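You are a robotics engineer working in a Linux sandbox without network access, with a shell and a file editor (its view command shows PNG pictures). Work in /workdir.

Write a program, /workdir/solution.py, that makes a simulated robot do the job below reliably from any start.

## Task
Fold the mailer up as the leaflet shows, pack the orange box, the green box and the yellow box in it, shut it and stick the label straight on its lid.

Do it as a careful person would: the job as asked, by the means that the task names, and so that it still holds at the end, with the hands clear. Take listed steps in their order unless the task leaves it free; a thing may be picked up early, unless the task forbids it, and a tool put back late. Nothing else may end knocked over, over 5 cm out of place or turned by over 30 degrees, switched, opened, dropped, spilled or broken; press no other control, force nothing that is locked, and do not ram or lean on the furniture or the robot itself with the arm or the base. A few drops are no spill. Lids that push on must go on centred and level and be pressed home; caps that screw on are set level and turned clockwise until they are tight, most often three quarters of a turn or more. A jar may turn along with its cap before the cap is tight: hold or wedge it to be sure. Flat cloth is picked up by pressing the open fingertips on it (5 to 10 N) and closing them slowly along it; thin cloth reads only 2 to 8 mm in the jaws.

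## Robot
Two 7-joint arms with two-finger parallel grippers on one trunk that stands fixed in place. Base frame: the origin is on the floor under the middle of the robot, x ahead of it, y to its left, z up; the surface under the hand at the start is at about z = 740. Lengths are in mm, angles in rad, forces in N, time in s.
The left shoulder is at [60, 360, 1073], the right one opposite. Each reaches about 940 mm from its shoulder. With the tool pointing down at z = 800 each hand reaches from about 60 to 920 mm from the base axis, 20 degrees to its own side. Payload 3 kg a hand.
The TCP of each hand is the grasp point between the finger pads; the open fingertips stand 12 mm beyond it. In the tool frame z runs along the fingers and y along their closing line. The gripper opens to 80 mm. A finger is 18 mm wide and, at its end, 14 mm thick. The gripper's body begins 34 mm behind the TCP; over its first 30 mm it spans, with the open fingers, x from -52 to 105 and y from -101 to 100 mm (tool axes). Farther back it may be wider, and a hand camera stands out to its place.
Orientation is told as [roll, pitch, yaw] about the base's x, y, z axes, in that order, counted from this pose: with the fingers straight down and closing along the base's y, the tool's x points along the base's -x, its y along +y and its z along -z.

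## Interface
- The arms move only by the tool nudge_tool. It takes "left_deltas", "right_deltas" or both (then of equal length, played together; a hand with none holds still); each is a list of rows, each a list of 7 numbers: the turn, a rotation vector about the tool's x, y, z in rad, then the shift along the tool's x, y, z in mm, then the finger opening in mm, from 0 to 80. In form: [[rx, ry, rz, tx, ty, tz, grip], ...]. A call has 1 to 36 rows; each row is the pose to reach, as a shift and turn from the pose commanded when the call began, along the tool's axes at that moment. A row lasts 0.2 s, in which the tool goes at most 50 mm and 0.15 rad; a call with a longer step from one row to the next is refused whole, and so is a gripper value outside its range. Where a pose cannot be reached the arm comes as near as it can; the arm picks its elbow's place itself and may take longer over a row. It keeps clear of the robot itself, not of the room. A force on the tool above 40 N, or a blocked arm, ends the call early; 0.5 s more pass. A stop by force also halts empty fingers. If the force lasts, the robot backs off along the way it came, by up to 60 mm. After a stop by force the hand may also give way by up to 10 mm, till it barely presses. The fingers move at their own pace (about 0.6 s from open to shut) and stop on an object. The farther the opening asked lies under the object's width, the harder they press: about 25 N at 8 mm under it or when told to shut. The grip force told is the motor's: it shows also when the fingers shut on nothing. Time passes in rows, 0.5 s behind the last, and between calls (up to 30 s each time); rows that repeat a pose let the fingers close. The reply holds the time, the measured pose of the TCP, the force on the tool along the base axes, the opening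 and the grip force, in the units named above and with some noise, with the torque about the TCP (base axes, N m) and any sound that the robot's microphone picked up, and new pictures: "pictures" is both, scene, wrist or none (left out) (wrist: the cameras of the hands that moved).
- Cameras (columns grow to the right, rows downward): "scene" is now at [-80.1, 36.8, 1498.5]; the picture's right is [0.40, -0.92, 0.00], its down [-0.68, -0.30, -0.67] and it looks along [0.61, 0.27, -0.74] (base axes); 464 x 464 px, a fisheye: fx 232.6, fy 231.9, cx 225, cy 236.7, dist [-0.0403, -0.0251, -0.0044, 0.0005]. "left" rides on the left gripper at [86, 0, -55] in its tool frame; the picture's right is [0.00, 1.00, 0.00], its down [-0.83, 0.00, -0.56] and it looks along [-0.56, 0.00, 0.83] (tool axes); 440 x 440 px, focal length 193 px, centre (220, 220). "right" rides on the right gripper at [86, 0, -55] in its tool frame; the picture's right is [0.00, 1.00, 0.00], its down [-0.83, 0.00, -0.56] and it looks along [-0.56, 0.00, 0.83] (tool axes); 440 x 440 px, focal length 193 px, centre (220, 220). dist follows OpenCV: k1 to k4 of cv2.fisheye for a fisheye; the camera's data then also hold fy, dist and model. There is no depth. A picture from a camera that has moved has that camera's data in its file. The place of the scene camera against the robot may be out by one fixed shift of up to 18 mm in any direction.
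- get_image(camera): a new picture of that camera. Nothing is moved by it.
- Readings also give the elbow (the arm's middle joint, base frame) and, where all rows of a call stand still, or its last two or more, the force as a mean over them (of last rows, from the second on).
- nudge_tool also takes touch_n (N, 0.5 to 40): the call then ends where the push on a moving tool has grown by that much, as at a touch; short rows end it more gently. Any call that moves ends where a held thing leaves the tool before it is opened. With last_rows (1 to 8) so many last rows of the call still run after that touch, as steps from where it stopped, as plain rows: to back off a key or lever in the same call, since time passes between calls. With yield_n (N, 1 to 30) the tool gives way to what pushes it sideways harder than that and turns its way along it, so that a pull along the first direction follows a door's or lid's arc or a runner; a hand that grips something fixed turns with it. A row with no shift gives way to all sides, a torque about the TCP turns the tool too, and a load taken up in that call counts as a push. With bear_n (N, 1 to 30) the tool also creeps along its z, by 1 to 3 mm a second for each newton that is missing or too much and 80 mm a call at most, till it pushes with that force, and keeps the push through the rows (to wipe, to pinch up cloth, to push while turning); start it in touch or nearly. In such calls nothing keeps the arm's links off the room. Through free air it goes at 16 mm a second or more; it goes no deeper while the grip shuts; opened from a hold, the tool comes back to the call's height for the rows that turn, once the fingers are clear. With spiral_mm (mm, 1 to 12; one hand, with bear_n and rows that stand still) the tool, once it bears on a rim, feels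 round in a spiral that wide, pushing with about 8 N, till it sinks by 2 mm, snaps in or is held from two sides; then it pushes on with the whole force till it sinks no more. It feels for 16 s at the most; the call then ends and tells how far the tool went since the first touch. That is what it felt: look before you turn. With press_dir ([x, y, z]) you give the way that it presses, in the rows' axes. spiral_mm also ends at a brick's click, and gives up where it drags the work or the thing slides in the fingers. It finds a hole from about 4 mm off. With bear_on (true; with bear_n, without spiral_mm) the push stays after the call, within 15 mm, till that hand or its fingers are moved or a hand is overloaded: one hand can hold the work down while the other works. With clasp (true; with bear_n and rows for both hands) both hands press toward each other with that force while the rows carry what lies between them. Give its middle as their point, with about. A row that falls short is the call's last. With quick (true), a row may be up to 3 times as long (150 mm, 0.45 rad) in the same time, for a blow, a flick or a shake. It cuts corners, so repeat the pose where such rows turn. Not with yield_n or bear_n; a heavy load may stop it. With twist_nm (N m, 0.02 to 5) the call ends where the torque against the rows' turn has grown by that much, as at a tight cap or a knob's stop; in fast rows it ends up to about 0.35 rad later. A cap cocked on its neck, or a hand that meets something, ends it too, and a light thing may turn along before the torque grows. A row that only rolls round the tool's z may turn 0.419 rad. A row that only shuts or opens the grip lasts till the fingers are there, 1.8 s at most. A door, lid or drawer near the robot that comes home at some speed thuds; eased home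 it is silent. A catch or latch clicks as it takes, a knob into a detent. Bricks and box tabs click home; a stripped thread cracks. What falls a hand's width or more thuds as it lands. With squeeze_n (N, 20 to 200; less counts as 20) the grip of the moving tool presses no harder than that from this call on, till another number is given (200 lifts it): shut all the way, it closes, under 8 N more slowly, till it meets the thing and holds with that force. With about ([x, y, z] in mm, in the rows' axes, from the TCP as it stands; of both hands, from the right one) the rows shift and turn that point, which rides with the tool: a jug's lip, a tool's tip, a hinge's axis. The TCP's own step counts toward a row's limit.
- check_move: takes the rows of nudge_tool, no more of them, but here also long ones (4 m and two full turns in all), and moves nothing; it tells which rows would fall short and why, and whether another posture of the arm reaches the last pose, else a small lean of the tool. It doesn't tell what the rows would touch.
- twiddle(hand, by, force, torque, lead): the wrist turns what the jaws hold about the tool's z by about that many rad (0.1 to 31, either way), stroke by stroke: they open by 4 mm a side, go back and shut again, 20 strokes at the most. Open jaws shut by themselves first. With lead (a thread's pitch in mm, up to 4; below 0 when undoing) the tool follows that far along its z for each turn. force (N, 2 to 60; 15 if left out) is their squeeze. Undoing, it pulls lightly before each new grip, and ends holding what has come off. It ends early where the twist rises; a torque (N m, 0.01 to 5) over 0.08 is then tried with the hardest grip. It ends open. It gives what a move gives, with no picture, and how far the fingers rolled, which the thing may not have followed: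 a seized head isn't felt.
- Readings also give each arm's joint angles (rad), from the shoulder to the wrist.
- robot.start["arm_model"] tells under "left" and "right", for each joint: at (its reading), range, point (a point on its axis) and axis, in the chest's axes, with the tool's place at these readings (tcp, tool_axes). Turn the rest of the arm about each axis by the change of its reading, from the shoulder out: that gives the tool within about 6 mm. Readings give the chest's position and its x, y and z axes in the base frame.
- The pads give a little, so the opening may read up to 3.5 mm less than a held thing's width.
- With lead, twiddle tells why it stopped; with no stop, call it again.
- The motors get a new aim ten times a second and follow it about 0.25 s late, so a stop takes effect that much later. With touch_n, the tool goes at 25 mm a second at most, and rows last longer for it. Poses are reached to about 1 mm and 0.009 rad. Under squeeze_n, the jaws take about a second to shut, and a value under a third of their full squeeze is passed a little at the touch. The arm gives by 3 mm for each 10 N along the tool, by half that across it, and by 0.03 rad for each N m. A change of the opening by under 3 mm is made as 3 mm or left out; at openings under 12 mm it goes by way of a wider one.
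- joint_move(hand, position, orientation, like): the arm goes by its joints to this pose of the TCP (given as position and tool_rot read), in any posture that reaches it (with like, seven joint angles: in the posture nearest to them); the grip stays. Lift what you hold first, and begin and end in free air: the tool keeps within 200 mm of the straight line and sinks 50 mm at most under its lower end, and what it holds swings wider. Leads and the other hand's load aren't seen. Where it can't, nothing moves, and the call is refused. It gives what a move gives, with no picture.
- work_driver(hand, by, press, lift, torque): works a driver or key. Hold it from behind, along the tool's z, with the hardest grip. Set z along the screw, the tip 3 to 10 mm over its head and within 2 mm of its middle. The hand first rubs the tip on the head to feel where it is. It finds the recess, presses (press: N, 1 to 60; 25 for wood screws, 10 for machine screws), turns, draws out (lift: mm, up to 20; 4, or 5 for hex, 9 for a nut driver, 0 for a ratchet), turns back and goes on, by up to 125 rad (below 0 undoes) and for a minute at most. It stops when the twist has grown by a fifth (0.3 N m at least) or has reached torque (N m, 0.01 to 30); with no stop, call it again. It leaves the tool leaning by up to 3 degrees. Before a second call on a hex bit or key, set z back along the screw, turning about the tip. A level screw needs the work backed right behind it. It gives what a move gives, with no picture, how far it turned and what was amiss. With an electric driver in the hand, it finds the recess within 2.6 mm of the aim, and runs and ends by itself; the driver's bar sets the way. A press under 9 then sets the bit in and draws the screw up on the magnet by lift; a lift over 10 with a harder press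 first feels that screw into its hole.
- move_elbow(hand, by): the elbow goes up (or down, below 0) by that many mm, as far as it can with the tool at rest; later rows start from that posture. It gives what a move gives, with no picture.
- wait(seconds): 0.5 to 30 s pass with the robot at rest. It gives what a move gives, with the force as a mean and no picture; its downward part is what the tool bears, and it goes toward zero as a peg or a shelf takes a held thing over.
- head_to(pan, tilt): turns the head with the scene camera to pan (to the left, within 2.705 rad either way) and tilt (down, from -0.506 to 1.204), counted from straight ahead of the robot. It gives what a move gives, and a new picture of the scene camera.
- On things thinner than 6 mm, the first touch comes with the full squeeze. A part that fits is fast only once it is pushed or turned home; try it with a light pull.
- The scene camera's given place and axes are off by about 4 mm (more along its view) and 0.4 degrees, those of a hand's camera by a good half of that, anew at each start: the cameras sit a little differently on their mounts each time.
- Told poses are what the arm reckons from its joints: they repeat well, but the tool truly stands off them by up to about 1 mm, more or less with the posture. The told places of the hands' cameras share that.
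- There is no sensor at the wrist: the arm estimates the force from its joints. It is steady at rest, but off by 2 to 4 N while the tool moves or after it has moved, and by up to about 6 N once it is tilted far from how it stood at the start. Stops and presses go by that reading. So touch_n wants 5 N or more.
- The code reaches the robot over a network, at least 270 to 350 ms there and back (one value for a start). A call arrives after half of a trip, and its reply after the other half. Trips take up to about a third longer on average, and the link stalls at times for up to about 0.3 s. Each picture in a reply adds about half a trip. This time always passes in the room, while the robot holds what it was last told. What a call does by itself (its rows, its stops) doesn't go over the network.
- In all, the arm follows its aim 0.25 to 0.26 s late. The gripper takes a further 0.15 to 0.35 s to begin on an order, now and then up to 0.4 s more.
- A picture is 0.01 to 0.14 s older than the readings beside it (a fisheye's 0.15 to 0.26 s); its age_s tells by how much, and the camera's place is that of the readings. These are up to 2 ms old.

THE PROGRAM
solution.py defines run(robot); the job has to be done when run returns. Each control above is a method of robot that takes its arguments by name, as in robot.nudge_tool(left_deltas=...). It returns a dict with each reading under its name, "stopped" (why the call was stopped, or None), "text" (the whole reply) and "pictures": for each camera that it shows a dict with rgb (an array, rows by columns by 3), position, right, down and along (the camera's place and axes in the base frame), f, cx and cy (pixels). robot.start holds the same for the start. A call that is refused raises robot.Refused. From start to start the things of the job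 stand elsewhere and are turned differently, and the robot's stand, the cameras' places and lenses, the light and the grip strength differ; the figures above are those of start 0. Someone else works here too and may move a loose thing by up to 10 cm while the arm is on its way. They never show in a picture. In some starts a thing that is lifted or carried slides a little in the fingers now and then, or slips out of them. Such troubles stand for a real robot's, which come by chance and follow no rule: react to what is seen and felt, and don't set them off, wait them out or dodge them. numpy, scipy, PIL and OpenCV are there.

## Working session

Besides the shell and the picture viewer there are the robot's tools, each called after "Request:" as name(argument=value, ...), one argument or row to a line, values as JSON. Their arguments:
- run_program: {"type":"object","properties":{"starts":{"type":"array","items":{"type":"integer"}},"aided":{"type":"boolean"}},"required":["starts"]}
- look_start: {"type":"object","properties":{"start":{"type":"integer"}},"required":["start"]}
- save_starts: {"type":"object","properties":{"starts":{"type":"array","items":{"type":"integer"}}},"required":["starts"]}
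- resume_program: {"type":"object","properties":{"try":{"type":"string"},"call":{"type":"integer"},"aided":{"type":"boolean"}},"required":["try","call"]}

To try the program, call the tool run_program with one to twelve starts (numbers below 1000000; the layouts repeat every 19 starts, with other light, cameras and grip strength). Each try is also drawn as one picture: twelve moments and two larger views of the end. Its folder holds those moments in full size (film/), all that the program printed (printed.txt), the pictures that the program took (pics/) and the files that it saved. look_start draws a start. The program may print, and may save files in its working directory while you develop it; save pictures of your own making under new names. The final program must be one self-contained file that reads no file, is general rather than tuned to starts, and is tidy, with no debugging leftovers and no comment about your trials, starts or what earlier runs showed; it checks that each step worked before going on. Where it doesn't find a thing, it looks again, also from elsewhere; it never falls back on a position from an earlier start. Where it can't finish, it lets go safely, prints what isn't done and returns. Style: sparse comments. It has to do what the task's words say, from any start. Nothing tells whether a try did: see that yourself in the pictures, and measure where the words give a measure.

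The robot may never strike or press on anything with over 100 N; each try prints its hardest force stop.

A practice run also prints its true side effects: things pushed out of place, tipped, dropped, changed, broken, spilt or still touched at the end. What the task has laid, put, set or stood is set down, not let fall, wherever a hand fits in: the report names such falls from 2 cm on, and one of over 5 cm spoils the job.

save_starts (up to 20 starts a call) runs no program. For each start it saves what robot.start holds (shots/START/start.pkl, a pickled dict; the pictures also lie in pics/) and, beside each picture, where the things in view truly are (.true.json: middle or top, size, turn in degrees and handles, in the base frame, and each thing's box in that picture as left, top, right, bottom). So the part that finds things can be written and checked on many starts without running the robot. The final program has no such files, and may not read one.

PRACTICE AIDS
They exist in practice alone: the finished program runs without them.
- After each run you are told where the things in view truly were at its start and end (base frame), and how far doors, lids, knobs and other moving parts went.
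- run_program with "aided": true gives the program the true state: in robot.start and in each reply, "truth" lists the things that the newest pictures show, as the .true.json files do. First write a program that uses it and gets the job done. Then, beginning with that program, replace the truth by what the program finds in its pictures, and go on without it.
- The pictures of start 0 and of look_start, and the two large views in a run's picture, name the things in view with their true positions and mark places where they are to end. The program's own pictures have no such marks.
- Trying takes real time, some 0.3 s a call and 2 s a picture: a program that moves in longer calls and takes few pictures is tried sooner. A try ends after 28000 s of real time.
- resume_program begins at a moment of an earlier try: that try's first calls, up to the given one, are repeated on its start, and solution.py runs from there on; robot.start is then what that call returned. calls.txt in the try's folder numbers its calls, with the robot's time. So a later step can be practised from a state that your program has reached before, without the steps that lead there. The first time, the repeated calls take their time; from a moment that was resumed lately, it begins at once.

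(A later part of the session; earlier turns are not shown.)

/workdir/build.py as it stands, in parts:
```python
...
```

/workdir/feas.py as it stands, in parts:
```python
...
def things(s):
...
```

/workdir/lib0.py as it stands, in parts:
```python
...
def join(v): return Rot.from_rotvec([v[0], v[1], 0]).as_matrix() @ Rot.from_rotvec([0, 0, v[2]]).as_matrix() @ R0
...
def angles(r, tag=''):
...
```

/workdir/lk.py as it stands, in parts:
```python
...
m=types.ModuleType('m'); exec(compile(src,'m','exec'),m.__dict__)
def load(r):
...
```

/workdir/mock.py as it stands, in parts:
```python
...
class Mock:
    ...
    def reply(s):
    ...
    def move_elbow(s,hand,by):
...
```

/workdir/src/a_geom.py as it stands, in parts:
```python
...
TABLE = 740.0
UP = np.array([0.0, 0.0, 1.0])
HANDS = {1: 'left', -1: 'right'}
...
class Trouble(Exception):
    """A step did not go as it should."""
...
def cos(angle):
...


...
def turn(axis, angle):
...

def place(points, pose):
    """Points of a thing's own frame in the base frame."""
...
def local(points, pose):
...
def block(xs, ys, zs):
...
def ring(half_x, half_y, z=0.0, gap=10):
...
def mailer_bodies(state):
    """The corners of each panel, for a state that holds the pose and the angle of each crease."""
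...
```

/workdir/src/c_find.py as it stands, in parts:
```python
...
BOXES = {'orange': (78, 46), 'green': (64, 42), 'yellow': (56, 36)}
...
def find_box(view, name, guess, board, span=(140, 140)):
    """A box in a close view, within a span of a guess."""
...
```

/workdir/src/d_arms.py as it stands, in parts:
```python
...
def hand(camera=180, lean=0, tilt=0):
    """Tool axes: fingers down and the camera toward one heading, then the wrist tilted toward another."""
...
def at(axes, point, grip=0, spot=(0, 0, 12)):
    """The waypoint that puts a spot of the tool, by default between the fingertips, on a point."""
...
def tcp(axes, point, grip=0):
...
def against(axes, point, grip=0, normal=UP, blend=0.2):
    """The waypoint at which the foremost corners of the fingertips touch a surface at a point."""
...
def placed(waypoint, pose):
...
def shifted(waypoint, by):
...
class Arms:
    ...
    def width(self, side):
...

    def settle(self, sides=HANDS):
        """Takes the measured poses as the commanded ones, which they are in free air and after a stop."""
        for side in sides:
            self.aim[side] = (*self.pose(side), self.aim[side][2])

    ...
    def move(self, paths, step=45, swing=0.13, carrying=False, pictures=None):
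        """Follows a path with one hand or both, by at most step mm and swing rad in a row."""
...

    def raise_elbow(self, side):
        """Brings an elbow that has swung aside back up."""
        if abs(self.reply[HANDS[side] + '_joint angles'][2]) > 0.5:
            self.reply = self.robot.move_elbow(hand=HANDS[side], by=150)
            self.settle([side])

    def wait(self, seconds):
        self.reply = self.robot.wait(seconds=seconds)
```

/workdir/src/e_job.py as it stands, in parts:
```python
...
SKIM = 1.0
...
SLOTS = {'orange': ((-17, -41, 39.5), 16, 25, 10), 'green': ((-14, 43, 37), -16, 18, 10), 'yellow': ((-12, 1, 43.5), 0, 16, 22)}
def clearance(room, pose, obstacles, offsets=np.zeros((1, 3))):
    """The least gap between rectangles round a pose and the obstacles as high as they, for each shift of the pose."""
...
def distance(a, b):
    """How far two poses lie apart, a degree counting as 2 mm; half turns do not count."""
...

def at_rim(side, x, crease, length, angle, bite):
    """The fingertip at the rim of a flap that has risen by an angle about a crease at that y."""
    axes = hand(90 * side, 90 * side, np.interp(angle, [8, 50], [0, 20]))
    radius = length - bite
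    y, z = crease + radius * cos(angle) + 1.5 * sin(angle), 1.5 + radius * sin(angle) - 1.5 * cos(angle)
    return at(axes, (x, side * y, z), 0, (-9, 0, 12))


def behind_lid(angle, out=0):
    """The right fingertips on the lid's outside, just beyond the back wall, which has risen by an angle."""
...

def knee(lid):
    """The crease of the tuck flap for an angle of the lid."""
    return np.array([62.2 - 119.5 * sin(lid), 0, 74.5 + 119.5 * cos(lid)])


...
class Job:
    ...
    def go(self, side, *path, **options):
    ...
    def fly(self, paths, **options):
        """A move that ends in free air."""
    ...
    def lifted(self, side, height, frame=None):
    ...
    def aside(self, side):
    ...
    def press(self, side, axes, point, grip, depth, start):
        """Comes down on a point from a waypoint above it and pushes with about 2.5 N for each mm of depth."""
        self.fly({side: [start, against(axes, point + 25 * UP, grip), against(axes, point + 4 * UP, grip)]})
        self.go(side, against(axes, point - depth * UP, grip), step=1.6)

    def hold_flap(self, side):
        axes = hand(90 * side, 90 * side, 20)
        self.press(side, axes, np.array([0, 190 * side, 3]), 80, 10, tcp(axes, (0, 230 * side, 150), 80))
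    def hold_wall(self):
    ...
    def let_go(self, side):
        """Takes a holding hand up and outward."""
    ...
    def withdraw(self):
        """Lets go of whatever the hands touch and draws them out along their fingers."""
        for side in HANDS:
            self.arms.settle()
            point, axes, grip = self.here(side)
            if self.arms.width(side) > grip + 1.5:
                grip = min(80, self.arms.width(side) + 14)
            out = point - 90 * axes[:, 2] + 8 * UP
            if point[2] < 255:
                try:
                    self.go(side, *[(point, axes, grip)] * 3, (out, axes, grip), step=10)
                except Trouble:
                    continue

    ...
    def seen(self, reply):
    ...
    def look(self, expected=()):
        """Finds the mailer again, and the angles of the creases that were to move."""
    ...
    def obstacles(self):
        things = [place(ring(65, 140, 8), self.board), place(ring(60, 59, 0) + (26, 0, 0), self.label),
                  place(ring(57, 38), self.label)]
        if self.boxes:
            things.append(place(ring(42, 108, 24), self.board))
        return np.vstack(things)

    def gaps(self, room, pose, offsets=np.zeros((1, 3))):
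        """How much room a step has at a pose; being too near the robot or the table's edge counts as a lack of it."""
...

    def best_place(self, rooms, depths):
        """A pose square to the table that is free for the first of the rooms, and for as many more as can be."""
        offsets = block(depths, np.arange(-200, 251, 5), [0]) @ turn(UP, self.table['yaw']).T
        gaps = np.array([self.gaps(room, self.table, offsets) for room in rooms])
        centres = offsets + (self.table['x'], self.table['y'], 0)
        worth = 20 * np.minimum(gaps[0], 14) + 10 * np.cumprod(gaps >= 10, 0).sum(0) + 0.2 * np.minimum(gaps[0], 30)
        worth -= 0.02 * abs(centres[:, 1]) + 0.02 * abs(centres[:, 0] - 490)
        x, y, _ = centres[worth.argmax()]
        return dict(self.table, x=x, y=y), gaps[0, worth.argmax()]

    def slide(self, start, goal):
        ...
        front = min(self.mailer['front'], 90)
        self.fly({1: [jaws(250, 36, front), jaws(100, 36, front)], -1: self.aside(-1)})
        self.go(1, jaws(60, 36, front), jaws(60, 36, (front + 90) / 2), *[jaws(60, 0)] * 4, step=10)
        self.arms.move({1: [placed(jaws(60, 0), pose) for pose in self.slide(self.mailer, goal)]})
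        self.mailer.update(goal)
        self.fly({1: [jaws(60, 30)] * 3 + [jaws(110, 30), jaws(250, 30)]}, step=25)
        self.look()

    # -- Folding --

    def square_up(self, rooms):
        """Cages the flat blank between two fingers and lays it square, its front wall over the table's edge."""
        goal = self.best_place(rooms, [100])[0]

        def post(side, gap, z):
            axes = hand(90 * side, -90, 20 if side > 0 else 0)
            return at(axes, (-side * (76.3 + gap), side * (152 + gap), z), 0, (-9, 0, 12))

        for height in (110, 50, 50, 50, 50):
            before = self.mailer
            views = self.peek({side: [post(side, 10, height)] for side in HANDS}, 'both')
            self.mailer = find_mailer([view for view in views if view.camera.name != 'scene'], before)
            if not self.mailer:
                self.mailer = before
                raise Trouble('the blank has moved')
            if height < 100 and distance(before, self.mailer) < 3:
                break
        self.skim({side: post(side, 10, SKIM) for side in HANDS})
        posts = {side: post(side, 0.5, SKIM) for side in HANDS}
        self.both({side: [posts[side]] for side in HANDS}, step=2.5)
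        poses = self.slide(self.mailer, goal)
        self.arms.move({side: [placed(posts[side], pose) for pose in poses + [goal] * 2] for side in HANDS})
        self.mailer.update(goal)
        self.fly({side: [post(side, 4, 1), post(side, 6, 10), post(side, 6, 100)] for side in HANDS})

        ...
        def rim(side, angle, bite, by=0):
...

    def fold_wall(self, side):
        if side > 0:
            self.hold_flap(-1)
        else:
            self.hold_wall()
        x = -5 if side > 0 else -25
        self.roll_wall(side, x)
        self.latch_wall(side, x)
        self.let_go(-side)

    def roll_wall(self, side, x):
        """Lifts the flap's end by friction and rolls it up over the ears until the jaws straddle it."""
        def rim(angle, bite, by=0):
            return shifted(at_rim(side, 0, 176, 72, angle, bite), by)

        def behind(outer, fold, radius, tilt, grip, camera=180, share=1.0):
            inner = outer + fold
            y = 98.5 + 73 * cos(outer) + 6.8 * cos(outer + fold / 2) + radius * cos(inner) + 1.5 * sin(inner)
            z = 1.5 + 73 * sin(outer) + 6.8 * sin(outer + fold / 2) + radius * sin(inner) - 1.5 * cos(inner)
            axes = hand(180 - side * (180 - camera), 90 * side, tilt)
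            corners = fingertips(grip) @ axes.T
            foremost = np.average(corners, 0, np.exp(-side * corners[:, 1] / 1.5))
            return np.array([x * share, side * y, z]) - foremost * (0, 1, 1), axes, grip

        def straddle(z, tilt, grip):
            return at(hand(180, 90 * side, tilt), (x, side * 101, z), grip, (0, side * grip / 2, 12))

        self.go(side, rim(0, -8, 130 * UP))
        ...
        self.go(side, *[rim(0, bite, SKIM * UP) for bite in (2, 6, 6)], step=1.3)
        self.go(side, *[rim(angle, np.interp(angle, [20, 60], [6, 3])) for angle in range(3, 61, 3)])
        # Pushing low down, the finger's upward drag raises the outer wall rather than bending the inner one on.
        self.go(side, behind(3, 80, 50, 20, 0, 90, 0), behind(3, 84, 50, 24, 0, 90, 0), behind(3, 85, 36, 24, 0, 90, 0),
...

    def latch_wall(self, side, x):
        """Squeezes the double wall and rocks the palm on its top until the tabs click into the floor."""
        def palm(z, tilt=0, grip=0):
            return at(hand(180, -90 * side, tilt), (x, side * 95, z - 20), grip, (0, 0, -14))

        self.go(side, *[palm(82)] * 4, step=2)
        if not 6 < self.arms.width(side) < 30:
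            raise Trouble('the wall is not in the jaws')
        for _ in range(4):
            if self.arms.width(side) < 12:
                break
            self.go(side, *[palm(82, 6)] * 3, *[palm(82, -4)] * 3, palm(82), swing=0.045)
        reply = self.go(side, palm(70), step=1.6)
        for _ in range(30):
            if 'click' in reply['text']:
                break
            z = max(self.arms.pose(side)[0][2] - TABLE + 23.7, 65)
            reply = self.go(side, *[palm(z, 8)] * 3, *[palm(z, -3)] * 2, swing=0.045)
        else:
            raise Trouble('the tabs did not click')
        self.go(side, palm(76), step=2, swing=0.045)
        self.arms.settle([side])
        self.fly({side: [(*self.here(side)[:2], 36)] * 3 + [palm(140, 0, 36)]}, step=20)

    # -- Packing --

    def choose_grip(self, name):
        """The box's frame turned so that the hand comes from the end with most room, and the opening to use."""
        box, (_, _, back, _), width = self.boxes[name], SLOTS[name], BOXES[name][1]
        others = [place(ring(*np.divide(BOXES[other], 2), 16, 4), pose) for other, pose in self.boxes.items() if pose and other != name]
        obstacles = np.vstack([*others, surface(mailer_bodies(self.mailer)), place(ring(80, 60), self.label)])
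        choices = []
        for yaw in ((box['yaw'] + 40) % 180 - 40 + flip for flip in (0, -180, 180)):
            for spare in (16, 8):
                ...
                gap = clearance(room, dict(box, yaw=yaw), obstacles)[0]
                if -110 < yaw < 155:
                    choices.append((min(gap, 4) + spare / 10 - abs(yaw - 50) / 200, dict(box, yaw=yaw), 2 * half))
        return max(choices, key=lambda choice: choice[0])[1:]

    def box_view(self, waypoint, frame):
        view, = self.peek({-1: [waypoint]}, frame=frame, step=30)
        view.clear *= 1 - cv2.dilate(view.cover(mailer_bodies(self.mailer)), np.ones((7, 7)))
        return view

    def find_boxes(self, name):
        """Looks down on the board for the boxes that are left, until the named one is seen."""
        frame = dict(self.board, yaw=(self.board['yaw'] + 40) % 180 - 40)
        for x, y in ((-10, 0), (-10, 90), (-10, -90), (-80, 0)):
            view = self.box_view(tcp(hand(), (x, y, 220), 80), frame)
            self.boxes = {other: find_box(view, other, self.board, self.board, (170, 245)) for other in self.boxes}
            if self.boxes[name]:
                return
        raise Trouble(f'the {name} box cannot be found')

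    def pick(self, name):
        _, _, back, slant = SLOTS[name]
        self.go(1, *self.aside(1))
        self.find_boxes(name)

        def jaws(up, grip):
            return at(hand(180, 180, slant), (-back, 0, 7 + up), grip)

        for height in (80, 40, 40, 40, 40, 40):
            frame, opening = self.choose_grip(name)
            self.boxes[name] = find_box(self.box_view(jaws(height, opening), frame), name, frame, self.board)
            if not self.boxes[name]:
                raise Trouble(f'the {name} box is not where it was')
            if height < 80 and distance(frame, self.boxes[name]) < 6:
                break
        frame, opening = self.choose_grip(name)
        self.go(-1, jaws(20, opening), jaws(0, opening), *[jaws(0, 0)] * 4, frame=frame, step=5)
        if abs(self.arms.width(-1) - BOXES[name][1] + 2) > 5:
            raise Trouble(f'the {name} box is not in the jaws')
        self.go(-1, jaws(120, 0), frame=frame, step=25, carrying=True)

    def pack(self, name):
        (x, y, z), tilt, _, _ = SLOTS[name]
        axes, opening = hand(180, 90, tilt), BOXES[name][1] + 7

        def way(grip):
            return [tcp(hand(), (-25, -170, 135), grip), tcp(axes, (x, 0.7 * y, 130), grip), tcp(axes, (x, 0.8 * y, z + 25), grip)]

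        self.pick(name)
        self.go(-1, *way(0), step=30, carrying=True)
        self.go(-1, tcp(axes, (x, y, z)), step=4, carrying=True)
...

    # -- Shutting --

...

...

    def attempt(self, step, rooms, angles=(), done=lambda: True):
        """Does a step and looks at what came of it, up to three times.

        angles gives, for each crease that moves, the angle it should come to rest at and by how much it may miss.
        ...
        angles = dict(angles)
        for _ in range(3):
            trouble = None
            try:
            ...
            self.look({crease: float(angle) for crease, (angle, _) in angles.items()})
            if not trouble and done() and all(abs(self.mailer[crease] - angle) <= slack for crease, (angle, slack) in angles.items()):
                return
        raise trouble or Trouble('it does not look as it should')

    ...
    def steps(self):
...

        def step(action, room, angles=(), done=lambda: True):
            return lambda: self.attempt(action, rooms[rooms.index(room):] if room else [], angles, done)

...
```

```bash
cd /workdir && cp -r src src_ctx11 && python3 - <<'E'
import re
p='src/e_job.py'; s=open(p).read()
def rep(a,b,n=1):
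    global s
    assert s.count(a)==n,(s.count(a),a); s=s.replace(a,b)
# press
rep('''        """Comes down on a point from a waypoint above it and pushes with about 2.5 N for each mm of depth."""
        self.fly({side: [start, against(axes, point + 25 * UP, grip), against(axes, point + 4 * UP, grip)]})
        self.go(side, against(axes, point - depth * UP, grip), step=1.6)
''','''        """Comes down on a point from a waypoint above it and pushes with about 2.5 N for each mm of depth."""
        self.fly({side: [start, against(axes, point + 25 * UP, grip), against(axes, point + 4 * UP, grip)]})
        self.go(side, against(axes, point - 0.7 * depth * UP, grip), step=1.6)
        more = np.clip((26 - self.arms.reply[HANDS[side] + '_ft_force'][2]) / 3, 0, 0.3 * depth)
        self.go(side, against(axes, point - (0.7 * depth + more) * UP, grip), step=1.6)
''')
# roll
rep('''        self.go(side, *[rim(angle, np.interp(angle, [20, 60], [6, 3])) for angle in range(3, 61, 3)])
''','''        self.go(side, *[rim(angle, np.interp(angle, [20, 60], [6, 3])) for angle in range(3, 55, 3)])
        # The flap now stays up a little, so the finger can get from its edge to its face.
        self.go(side, *[rim(angle, -4) for angle in range(54, 5, -8)], rim(6, 6, SKIM * UP), step=5)
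        self.go(side, *[rim(angle, np.interp(angle, [20, 60], [8, 12])) for angle in range(10, 63, 4)])
''')
a=s.index('    def fold_wall(self, side):'); b=s.index('    def roll_wall(')
s=s[:a]+'''    def fold_wall(self, side):
        if side > 0:
            self.hold_flap(-1)
        else:
            self.hold_wall()
        x = -5 if side > 0 else -25
        self.roll_wall(side, x)
        self.latch_wall(side, x)
        self.let_go(-side)

'''+s[b:]
a=s.index('    def latch_wall('); b=s.index('    # -- Packing --')
s=s[:a]+'''    def latch_wall(self, side, x):
        """Squeezes the double wall, then presses its top down and inward until the tabs click into the floor."""
        def palm(z, tilt=0, grip=0):
            return at(hand(180, -90 * side, tilt), (x, side * 95, z - 20), grip, (0, 0, -14))

        self.go(side, *[palm(82)] * 4, step=2)
        if not 6 < self.arms.width(side) < 30:
            raise Trouble('the wall is not in the jaws')
        for _ in range(4):
            if self.arms.width(side) < 12:
                break
            self.go(side, *[palm(82, 6)] * 3, *[palm(82, -4)] * 3, palm(82), swing=0.045)
        if side > 0:
            self.let_go(-1)
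            self.fly({-1: [behind_lid(68, 130), behind_lid(68)]})
        self.go(side, *[palm(82, 0, 14)] * 4)
        if side > 0:
            # While the back wall leans in, the corner of its ear keeps the wall's top up.
            self.go(-1, behind_lid(80), behind_lid(91), step=5)
        for tilt in (12, 14, 10, 12, 16, 8, 14):
            self.go(side, *[palm(82, tilt, 14)] * 2, swing=0.05)
            heard = self.go(side, *[palm(67, tilt, 14)] * 2, step=1.6)['text']
            heard += self.go(side, palm(82, tilt, 14), step=3)['text']
            if 'click' in heard:
                break
        else:
            raise Trouble('the tabs did not click')
        self.fly({side: [palm(82, 0, 14)] + [palm(82, 0, 36)] * 3 + [palm(140, 0, 36)]}, step=20, swing=0.05)
        if side > 0:
            self.fly({-1: [behind_lid(91, 130)]})

'''+s[b:]
open(p,'w').write(s)
E
sed -n 1,60p lk.py; ls shots | tr '\n' ' '; cat mock2.py | head -80
```

```text
import pickle,glob,cv2,numpy as np,types,sys
src=''.join(open(f).read() for f in sorted(glob.glob('/workdir/src/*.py')))
m=types.ModuleType('m'); exec(compile(src,'m','exec'),m.__dict__)
def load(r):
    f=open(glob.glob(f'/workdir/runs/*{r}*')[0]+'/looks.pkl','rb'); out=[]
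    while True:
        try: out.append(pickle.load(f))
        except EOFError: return out
def states(r): return pickle.load(open(glob.glob(f'/workdir/runs/*{r}*')[0]+'/states.pkl','rb'))
def views(d):
    cams={}
    for n,c in d['cams'].items(): cams[n]=m.Camera.__new__(m.Camera); cams[n].__dict__.update(c)
    return [m.View(cams[n],{**p,'rgb':cv2.imdecode(p['rgb'],1)},o) for n,p,o in d['pics']]
def show(rows,name='a'):
    R=[]
    for row in rows:
        ims=[]
        for im in row:
            if im.ndim==2: im=np.dstack([np.uint8(np.clip(im,0,1)*255)]*3)
            ims.append(cv2.resize(np.uint8(im),(440,440)))
        R.append(np.hstack(ims))
    w=max(r.shape[1] for r in R); R=[np.pad(r,((0,0),(0,w-r.shape[1]),(0,0))) for r in R]
    cv2.imwrite(f'/workdir/v/{name}.png',np.vstack(R)[...,::-1])
def tint(v):
    im=v.picture['rgb'].copy()//2
    for k,c in (('orange',(255,0,0)),('green',(0,255,0)),('yellow',(255,255,0))): im[v.maps[k]>0]=c
    return im
0 1 10 11 12 13 14 15 16 17 18 2 3 4 5 6 7 8 9 """dry run of src/ with perfect perception: python3 mock2.py START [sweep]"""
import sys, glob, json, pickle, warnings, types
warnings.simplefilter('ignore')
import numpy as np
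import kin, mock as mk, sweep as sw
m=types.ModuleType('sol'); exec(''.join(open(f).read() for f in sorted(glob.glob('/workdir/src/*.py'))),m.__dict__)
KEY={'front':'F','back':'B','lid':'lid','tuck':'tuck',**{(k,s):n+v for s,n in ((1,'l'),(-1,'r')) for k,v in {'front ear':'FE','back ear':'BE','wing':'W','outer':'O','top':'T','inner':'I'}.items()}}
LAY=pickle.load(open('/workdir/v/layouts.pkl','rb'))
def make(start,cls=mk.Mock,every=2):
    r=cls(start,every); Y=LAY[start]; m.Camera=lambda *a:None; j=m.Job(r); r.job=j
    def sync():
        r.O=np.array([j.mailer['x'],j.mailer['y'],740.]); r.M=kin.rot('z',j.mailer['yaw']); r.ang={KEY[k]:v for k,v in j.mailer.items() if k in KEY}
    nudge=r.nudge_tool
    def nt(**k):
        sync(); st=[f.name for f in __import__('traceback').extract_stack()]
        r.only=not any(n in st for n in ('overview','aside','make_room','pick','peel_label')) and r.count>=r.first and not getattr(r,'all',0)
        r.count+=1; rep=nudge(**k); rep['text']='click'
        if 'pick' in st and rep['right_width']==0: rep['right_width']=m.BOXES[r.box][1]-2
        if 'latch_wall' in st:
            for h in ('left','right'):
                if h+'_deltas' in k and rep[h+'_width']==0: rep[h+'_width']=10
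        return rep
    r.nudge_tool=nt; r.count=0; r.first=3
    parts=r.parts
    def pp():
        A,P=parts()
        return A,(([] if r.only else P[:17])+P[17:])
    if cls is mk.Mock: r.parts=pp
    def survey():
        j.mailer.update(Y['mailer']); j.table,j.board,j.label=dict(Y['table']),dict(Y['board']),dict(Y['label']); j.boxes=dict.fromkeys(m.BOXES)
        j.overview(); j.overview(180,0,30,180,230); j.overview(-125,0,60,200,240)
        if cls is mk.Mock: r.extra=[kin.Cvx('board',m.place(m.BOARD,j.board)),kin.Cvx('feeder',m.place(m.block((-34,86),(-59,59),(-75,0)),j.label))]+[kin.Cvx(n,m.box_body(n,Y[n])) for n in m.BOXES]
    def look(expected=()):
        j.mailer.update(expected); j.overview(); r.count=0
    j.survey=survey; j.look=look; j.seen=lambda rep:[types.SimpleNamespace(camera=types.SimpleNamespace(name=''),clear=0,cover=lambda b:np.zeros((9,9)))]
    pick=j.pick
    def pk(n): r.box=n; r.extra=[e for e in r.extra if e.name!=n]; return pick(n)
    j.pick=pk
    m.find_mailer=lambda v,s,*a:dict(s); m.find_box=lambda v,n,*a:dict(Y[n]); m.packed=lambda *a:True; m.find_label=lambda v,g:dict(g)
    return r,j
if __name__=='__main__':
    if sys.argv[1]=='sweep':
        r,j=make(0,sw.M2); m.Job.make_room=lambda s,r:None
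        for n,f in j.steps():
            r.tag=n
            if n=='peel the label': j.mailer0=dict(j.mailer); j.label=dict(j.label,yaw=0.); 
            f()
        pickle.dump((sw.HM,j.mailer,j.label),open('v/hm.pkl','wb'))
    else:
        for s in sys.argv[1:]:
            print('== start',s); r,j=make(int(s)); last=None; r.check=not __import__('os').environ.get('IK')
            for n,f in j.steps():
                r.tag=n; f()
                if n==__import__('os').environ.get('TO'): break
                p=(round(j.mailer['x']),round(j.mailer['y']))
                if p!=last: print('   ',n,p); last=p
            print('time',round(r.t),'calls',r.n)
```

```bash
cd /workdir && python3 - <<'E'
p='src/e_job.py'; s=open(p).read()
def rep(a,b,n=1):
    global s
    assert s.count(a)==n,(s.count(a),a); s=s.replace(a,b)
rep('''        for side in HANDS:
            self.arms.raise_elbow(side)
        return self.views
''','''        for side in HANDS:
            if abs(self.arms.joints(side)[2]) > 0.8:
                self.fly({side: self.aside(side)})
                self.arms.unwind(side)
        return self.views
''')
rep('''        if self.boxes:
            things.append(place(ring(42, 108, 24), self.board))
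        return np.vstack(things)
''','''        if self.boxes:
            things.append(place(ring(42, 108, 24), self.board))
        things += [place(ring(55, 55, 16), box) for box in self.boxes.values() if box and box['z'] < TABLE + 4]
        return np.vstack(things)
''')
a=s.index('    def best_place('); b=s.index('    # -- Folding --')
s=s[:a]+'''    def route(self, goal):
        """The poses on the freest of three ways to a goal, and the least gap along it."""
        start, obstacles = self.mailer, self.obstacles()
        bodies = [local(body, start).T for body in mailer_bodies(start)]
        outline = [(x.min(), x.max(), y.min(), y.max(), z.min()) for x, y, z in bodies]
        best = None, -np.inf
        for via in (goal, dict(goal, y=start['y']), dict(goal, x=start['x'])):
            poses = slide(start, via) + slide(via, goal)
            gap = min(clearance(outline, pose, obstacles)[0] for pose in poses[1::2])
            if min(gap, 10) > best[1] + 1:
                best = poses, min(gap, 10)
        return best

    def best_place(self, rooms, depths):
        """A pose square to the table that is free for the first of the rooms, and for as many more as can be."""
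        offsets = block(depths, np.arange(-240, 251, 5), [0]) @ turn(UP, self.table['yaw']).T
        gaps = np.array([self.gaps(room, self.table, offsets) for room in rooms])
        centres = offsets + (self.table['x'], self.table['y'], 0)
        worth = 20 * np.minimum(gaps[0], 14) + 10 * np.cumprod(gaps >= 10, 0).sum(0) + 0.2 * np.minimum(gaps[0], 30)
        worth -= 0.02 * abs(centres[:, 1]) + 0.02 * abs(centres[:, 0] - 490)
        best = worth.argmax()
        return dict(self.table, x=centres[best, 0], y=centres[best, 1]), gaps[0, best]

    def make_room(self, rooms):
        """Drags the mailer by its front wall if the next step would come too near the other things."""
        for _ in range(3):
            goal, gap = self.best_place(rooms, np.arange(75, 256, 10))
            if self.gaps(rooms[0], self.mailer)[0] > min(8, gap - 3) and abs(self.mailer['yaw'] - goal['yaw']) < 8:
                return
            self.drag(goal)
            self.look()

    def drag(self, goal):
        # Near the body the arm on the mailer's own side cannot bend enough.
        side = -1 if max(goal['y'], self.mailer['y']) > 150 else 1

        def jaws(z, grip, front=90):
            return tcp(hand(90 * side), (-61.5 - 58 * cos(front), 35 * side, z), grip)

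        front, ahead = min(self.mailer['front'], 90), max(0, side * (self.mailer['y'] - goal['y']))
        self.fly({side: [jaws(250, 36, front), jaws(100, 36, front)], -side: [shifted(*self.aside(-side), (0, -side * ahead, 0))]})
        self.go(side, jaws(60, 36, front), jaws(60, 36, (front + 90) / 2), *[jaws(60, 0)] * 4, step=10)
        self.arms.move({side: [placed(jaws(60, 0), pose) for pose in self.route(goal)[0]]})
        self.mailer.update(goal)
        self.fly({side: [jaws(60, 30)] * 3 + [jaws(110, 30), jaws(250, 30)]}, step=25)

'''+s[b:]
rep('poses = self.slide(self.mailer, goal)','poses = self.route(goal)[0]')
rep('''def at_rim(''','''def slide(start, goal):
    """Poses at small steps from one to another."""
    count = int(max(np.hypot(goal['x'] - start['x'], goal['y'] - start['y']) / 8, abs(goal['yaw'] - start['yaw']) / 2)) + 1
    return [{key: start[key] + (goal[key] - start[key]) * (i + 1) / count for key in goal} for i in range(count)]


def at_rim(''')
rep('''def knee(lid):''','''def at_box(name, up, grip):
    """The jaws across one end of a box, in its frame."""
    _, _, back, slant = SLOTS[name]
    return at(hand(180, 180, slant), (-back, 0, 7 + up), grip)


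def knee(lid):''')
a=s.index('    def find_boxes('); b=s.index('    # -- Shutting --')
s=s[:a]+'''    def find_boxes(self, name):
        """Looks for the boxes that are left, on the board and then round the mailer, until the named one is seen."""
        board = dict(self.board, yaw=(self.board['yaw'] + 40) % 180 - 40)
        spots = [(board, 0, 0), (board, 0, 90), (board, 0, -90), (board, -70, 0)]
        for frame, x, y in spots + [(self.mailer, x, y) for x, y in ((0, -230), (120, -260), (-70, -200))]:
            view = self.box_view(tcp(hand(), (x - 10, y, 220), 80), frame)
            below = dict(frame, **dict(zip('xy', place((x, y, 0), frame))))
            self.boxes = {other: find_box(view, other, below, self.board, (170, 245)) for other in self.boxes}
            if self.boxes[name]:
                return
        raise Trouble(f'the {name} box cannot be found')

    def pick(self, name):
        """Takes a box, looking at it until it has stayed put; returns the frame that it was taken in."""
        self.go(1, *self.aside(1))
        self.find_boxes(name)
        for height in (80, 40, 40, 40, 40, 40):
            frame, opening = self.choose_grip(name)
            self.boxes[name] = find_box(self.box_view(at_box(name, height, opening), frame), name, frame, self.board)
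            if not self.boxes[name]:
                raise Trouble(f'the {name} box is not where it was')
            if height < 80 and distance(frame, self.boxes[name]) < 6:
                break
        frame, opening = self.choose_grip(name)
        self.go(-1, at_box(name, 20, opening), at_box(name, 0, opening), *[at_box(name, 0, 0)] * 4, frame=frame, step=5)
        if abs(self.arms.width(-1) - BOXES[name][1] + 2) > 5:
            raise Trouble(f'the {name} box is not in the jaws')
        self.boxes[name] = None
        return frame

    def pack(self, name):
        (x, y, z), tilt, _, _ = SLOTS[name]
        axes, opening = hand(180, 90, tilt), BOXES[name][1] + 7

        def way(grip):
            return [tcp(hand(), (-25, -170, 125), grip), tcp(axes, (x, 0.7 * y, 120), grip), tcp(axes, (x, 0.8 * y, z + 25), grip)]

        frame = self.pick(name)
        try:
            self.go(-1, at_box(name, 100, 0), frame=frame, step=25, carrying=True)
            self.go(-1, *way(0), step=30, carrying=True)
            self.go(-1, tcp(axes, (x, y, z)), step=4, carrying=True)
        except Trouble:
            if self.arms.width(-1) > 20:
                self.go(-1, self.lifted(-1, 125))
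                self.go(-1, *[at_box(name, up, 0) for up in (100, 15, 10, 6, 2)], frame=frame, step=30)
            raise
        self.fly({-1: [tcp(axes, (x, y, z), opening)] * 4 + way(opening)[::-1]}, step=30)

'''+s[b:]
rep('''                if -110 < yaw < 155:
                    choices.append((min(gap, 4) + spare / 10 - abs(yaw - 50) / 200, dict(box, yaw=yaw), 2 * half))
        return max(choices, key=lambda choice: choice[0])[1:]
''','''                if -110 < yaw < 155:
                    choices.append((min(gap, 4) + spare / 10 - abs(yaw - 50) / 200, dict(box, yaw=yaw), 2 * half))
        worth, frame, opening = max(choices, key=lambda choice: choice[0])
        if worth < -3:
            raise Trouble(f'there is no room to take the {name} box')
        return frame, opening
''')
rep('''    def attempt(self, step, rooms, angles=(), done=lambda: True):
        """Does a step and looks at what came of it, up to three times.
''','''    def attempt(self, step, rooms, angles=(), done=None):
        """Does a step and looks at what came of it, up to four times.
''')
rep('''        for _ in range(3):
            trouble = None''','''        for _ in range(4):
            trouble = None''')
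rep('''            if not trouble and done() and all(abs(self.mailer[crease] - angle) <= slack for crease, (angle, slack) in angles.items()):
                return
''','''            folded = all(abs(self.mailer[crease] - angle) <= slack for crease, (angle, slack) in angles.items())
            if done() if done else folded and not trouble:
                return
''')
rep('def step(action, room, angles=(), done=lambda: True):','def step(action, room, angles=(), done=None):')
open(p,'w').write(s)
p='src/d_arms.py'; s=open(p).read()
a=s.index('    def raise_elbow('); b=s.index('    def wait(')
s=s[:a]+'''    def unwind(self, side):
        """Brings an elbow that has swung aside back up; the hand needs plenty of room."""
        name, joints = HANDS[side], self.joints(side)
        like = [joints[0] + joints[2], 0, 0, joints[3], 0, joints[5], joints[6]]
        try:
            self.reply = self.robot.joint_move(hand=name, position=self.reply[name + '_position'],
                                               orientation=self.reply[name + '_tool_rot'], like=like)
        except self.robot.Refused:
            return
        self.settle([side])

'''+s[b:]
rep('''    def settle(''','''    def joints(self, side):
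        return [float(angle) for angle in self.reply[HANDS[side] + '_joint angles']]

    def settle(''')
open(p,'w').write(s)
E
cat > t_route.py <<'E'
import pickle,types,numpy as np,time
from lk import m
LAY=pickle.load(open('v/layouts.pkl','rb'))
rooms=list(m.ROOM)
def upd(j,room):
    M=j.mailer
    if room=='front': M['front']=86
    if room=='wing': M['wing',-1]=30
    if room=='back': M['back']=82
    for s,n in ((1,'left'),(-1,'right')):
        if room==n+' ears': M['front ear',s]=M['back ear',s]=88
        if room==n+' wall': M['outer',s]=M['top',s]=M['inner',s]=90
    if room=='pack': j.boxes={}
for k in range(19):
    Y=LAY[k]; j=m.Job.__new__(m.Job); j.mailer=dict(dict.fromkeys(list(m.PANELS)[1:],0.0),z=740.); j.mailer.update(Y['mailer'])
    j.table,j.board,j.label=dict(Y['table']),dict(Y['board']),dict(Y['label']); j.boxes=dict.fromkeys(m.BOXES); out=[]
    for i,room in enumerate(rooms):
        goal,gap=j.best_place(rooms[i:],[100] if i==0 else np.arange(75,256,10))
        if i==0 or not j.gaps(room,j.mailer)[0]>min(8,gap-3):
            poses,g=j.route(goal); direct=len(poses)<=len(m.slide(j.mailer,goal))+1
            out.append('%s(%.0f,%.0f)g%.0f r%.0f%s'%(room,goal['x'],goal['y'],gap,g,'' if direct else 'L')); j.mailer.update(goal)
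        upd(j,room)
    print(k,' | '.join(out))
E
time python3 t_route.py
```

```text
0 front(500,105)g40 r10 | left ears(485,55)g15 r10
1 front(450,80)g40 r10 | left ears(445,30)g15 r10
2 front(450,-5)g34 r10 | wing(525,-55)g-3 r-2 | back(435,0)g12 r4 | right ears(435,5)g10 r10 | left ears(425,120)g-10 r10 | pack(505,-60)g30 r10
3 front(400,65)g31 r10 | wing(455,90)g18 r10 | left ears(435,45)g-7 r10 | left wall(455,55)g5 r10
4 front(450,50)g21 r10 | right ears(445,90)g15 r10 | left ears(425,30)g-2 r9L | left wall(445,210)g15 r10 | lid(505,0)g30 r10
5 front(400,55)g30 r10 | wing(475,75)g19 r10 | right ears(425,110)g8 r10 | left ears(405,15)g5 r9 | left wall(425,55)g9 r10
6 front(450,115)g40 r10 | left ears(595,70)g3 r10 | left wall(445,115)g15 r10
7 front(500,-30)g40 r10 | left ears(475,-105)g7 r9 | left wall(485,-75)g25 r10
8 front(500,5)g40 r10 | left ears(505,-100)g30 r10
9 front(350,0)g40 r10 | wing(505,-5)g30 r10 | right ears(445,5)g15 r10 | left ears(435,-35)g11 r10 | left wall(425,-40)g9 r10
10 front(500,130)g40 r10 | left ears(485,85)g16 r10 | right wall(505,130)g30 r10
11 front(500,10)g31 r-3L | right ears(485,35)g17 r10 | left ears(475,-40)g-4 r-1 | left wall(475,0)g15 r10
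12 front(350,0)g40 r10 | wing(455,-90)g18 r10 | left ears(415,-135)g8 r10 | right wall(485,-95)g25 r10
13 front(500,60)g40 r10 | left ears(485,10)g5 r10L | left wall(485,50)g17 r10
14 front(450,-45)g40 r9 | left ears(475,-145)g21 r10
15 front(500,0)g40 r10 | left ears(485,-45)g10 r10
16 front(450,90)g34 r10 | back(505,115)g24 r10 | right ears(465,130)g20 r10 | left ears(425,65)g10 r10
17 front(400,55)g32 r10 | wing(475,80)g22 r10 | left ears(415,35)g8 r10 | right wall(505,75)g30 r10
18 front(400,-10)g33 r10 | wing(505,-30)g30 r10 | back(505,-70)g4 r10 | right ears(445,-15)g15 r10 | left ears(445,-105)g13 r10
real	1m26.371s
user	1m22.672s
sys	0m3.780s
```

```bash
cd /workdir && python3 - <<'E'
p='src/e_job.py'; s=open(p).read()
def rep(a,b,n=1):
    global s
    assert s.count(a)==n,(s.count(a),a); s=s.replace(a,b)
rep('''        best = worth.argmax()
        return dict(self.table, x=centres[best, 0], y=centres[best, 1]), gaps[0, best]
''','''        worth -= 0.02 * abs(centres[:, 1] - self.mailer['y'])
        for _ in range(8):
            best = worth.argmax()
            goal = dict(self.table, x=centres[best, 0], y=centres[best, 1])
            if self.route(goal)[1] > -5:
                return goal, gaps[0, best]
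            worth[np.linalg.norm(centres - centres[best], axis=1) < 50] = -np.inf
        raise Trouble('the mailer is hemmed in')
''')
open(p,'w').write(s)
E
grep -n "def \|class " mock.py | head -30; IK=1 timeout 500 python3 mock2.py 4 2>&1 | tail -30
```

```text
5:class Mock:
6:    class Refused(Exception): pass
8:    def __init__(s,start=0,every=2):
16:    def reply(s):
21:    def parts(s):
24:    def nudge_tool(s,left_deltas=None,right_deltas=None,**kw):
49:    def snap(s,text=''):
51:    def film(s,f='v/a.png',views=((200,25),),scale=0.9,size=(450,400),cols=4):
56:    def wait(s,**k): return s.reply()
58:    def move_elbow(s,hand,by):
== start 4
    find the things (518, 72)
    lay the blank square (450, 50)
    fold in the right ears (445, 90)
    fold in the left ears (425, 30)
92 stand the walls upright IK left err0 margin0.03 j4
Traceback (most recent call last):
  File "/workdir/mock2.py", line 53, in <module>
    r.tag=n; f()
             ~^^
  File "<string>", line 1301, in <lambda>
  File "<string>", line 1287, in attempt
  File "/workdir/mock2.py", line 34, in look
    j.mailer.update(expected); j.overview(); r.count=0
                               ~~~~~~~~~~^^
  File "<string>", line 768, in overview
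  File "<string>", line 571, in unwind
AttributeError: 'Mock' object has no attribute 'joint_move'
```

```bash
cd /workdir && sed -n 54,66p mock.py && python3 - <<'E'
s=open('mock.py').read()
s=s.replace("    def move_elbow(s,hand,by):","    def joint_move(s,hand,position,orientation,like): return s.move_elbow(hand,150)\n    def move_elbow(s,hand,by):")
open('mock.py','w').write(s)
E
IK=1 timeout 500 python3 mock2.py 4 2>&1 | tail -20
```

```text
        while len(ims)%cols: ims.append(ims[0]*0+255)
        Image.fromarray(np.vstack([np.hstack(ims[i:i+cols]) for i in range(0,len(ims),cols)])).save(f)
    def wait(s,**k): return s.reply()
    get_image=head_to=wait
    def move_elbow(s,hand,by):
        s.q[hand]=ARM[hand].follow(*s.P[hand])[0]; return s.reply()
if __name__=='__main__':
    sp=importlib.util.spec_from_file_location('sol','solution.py'); m=importlib.util.module_from_spec(sp); sp.loader.exec_module(m)
    m.L=(lambda *a:None if str(a[0]).startswith(("t=","  ")) else print(*a))
    r=Mock(int(sys.argv[1]) if len(sys.argv)>1 else 0); m.run(r); r.film('v/film.png')
== start 4
    find the things (518, 72)
    lay the blank square (450, 50)
    fold in the right ears (445, 90)
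    fold in the left ears (425, 30)
92 stand the walls upright IK left err0 margin0.03 j4
    fold and lock the left wall (445, 205)
    fold the tuck flap (505, 5)
time 603 calls 264
```

```bash
cd /workdir && python3 build.py
```

```text
(no output)
```

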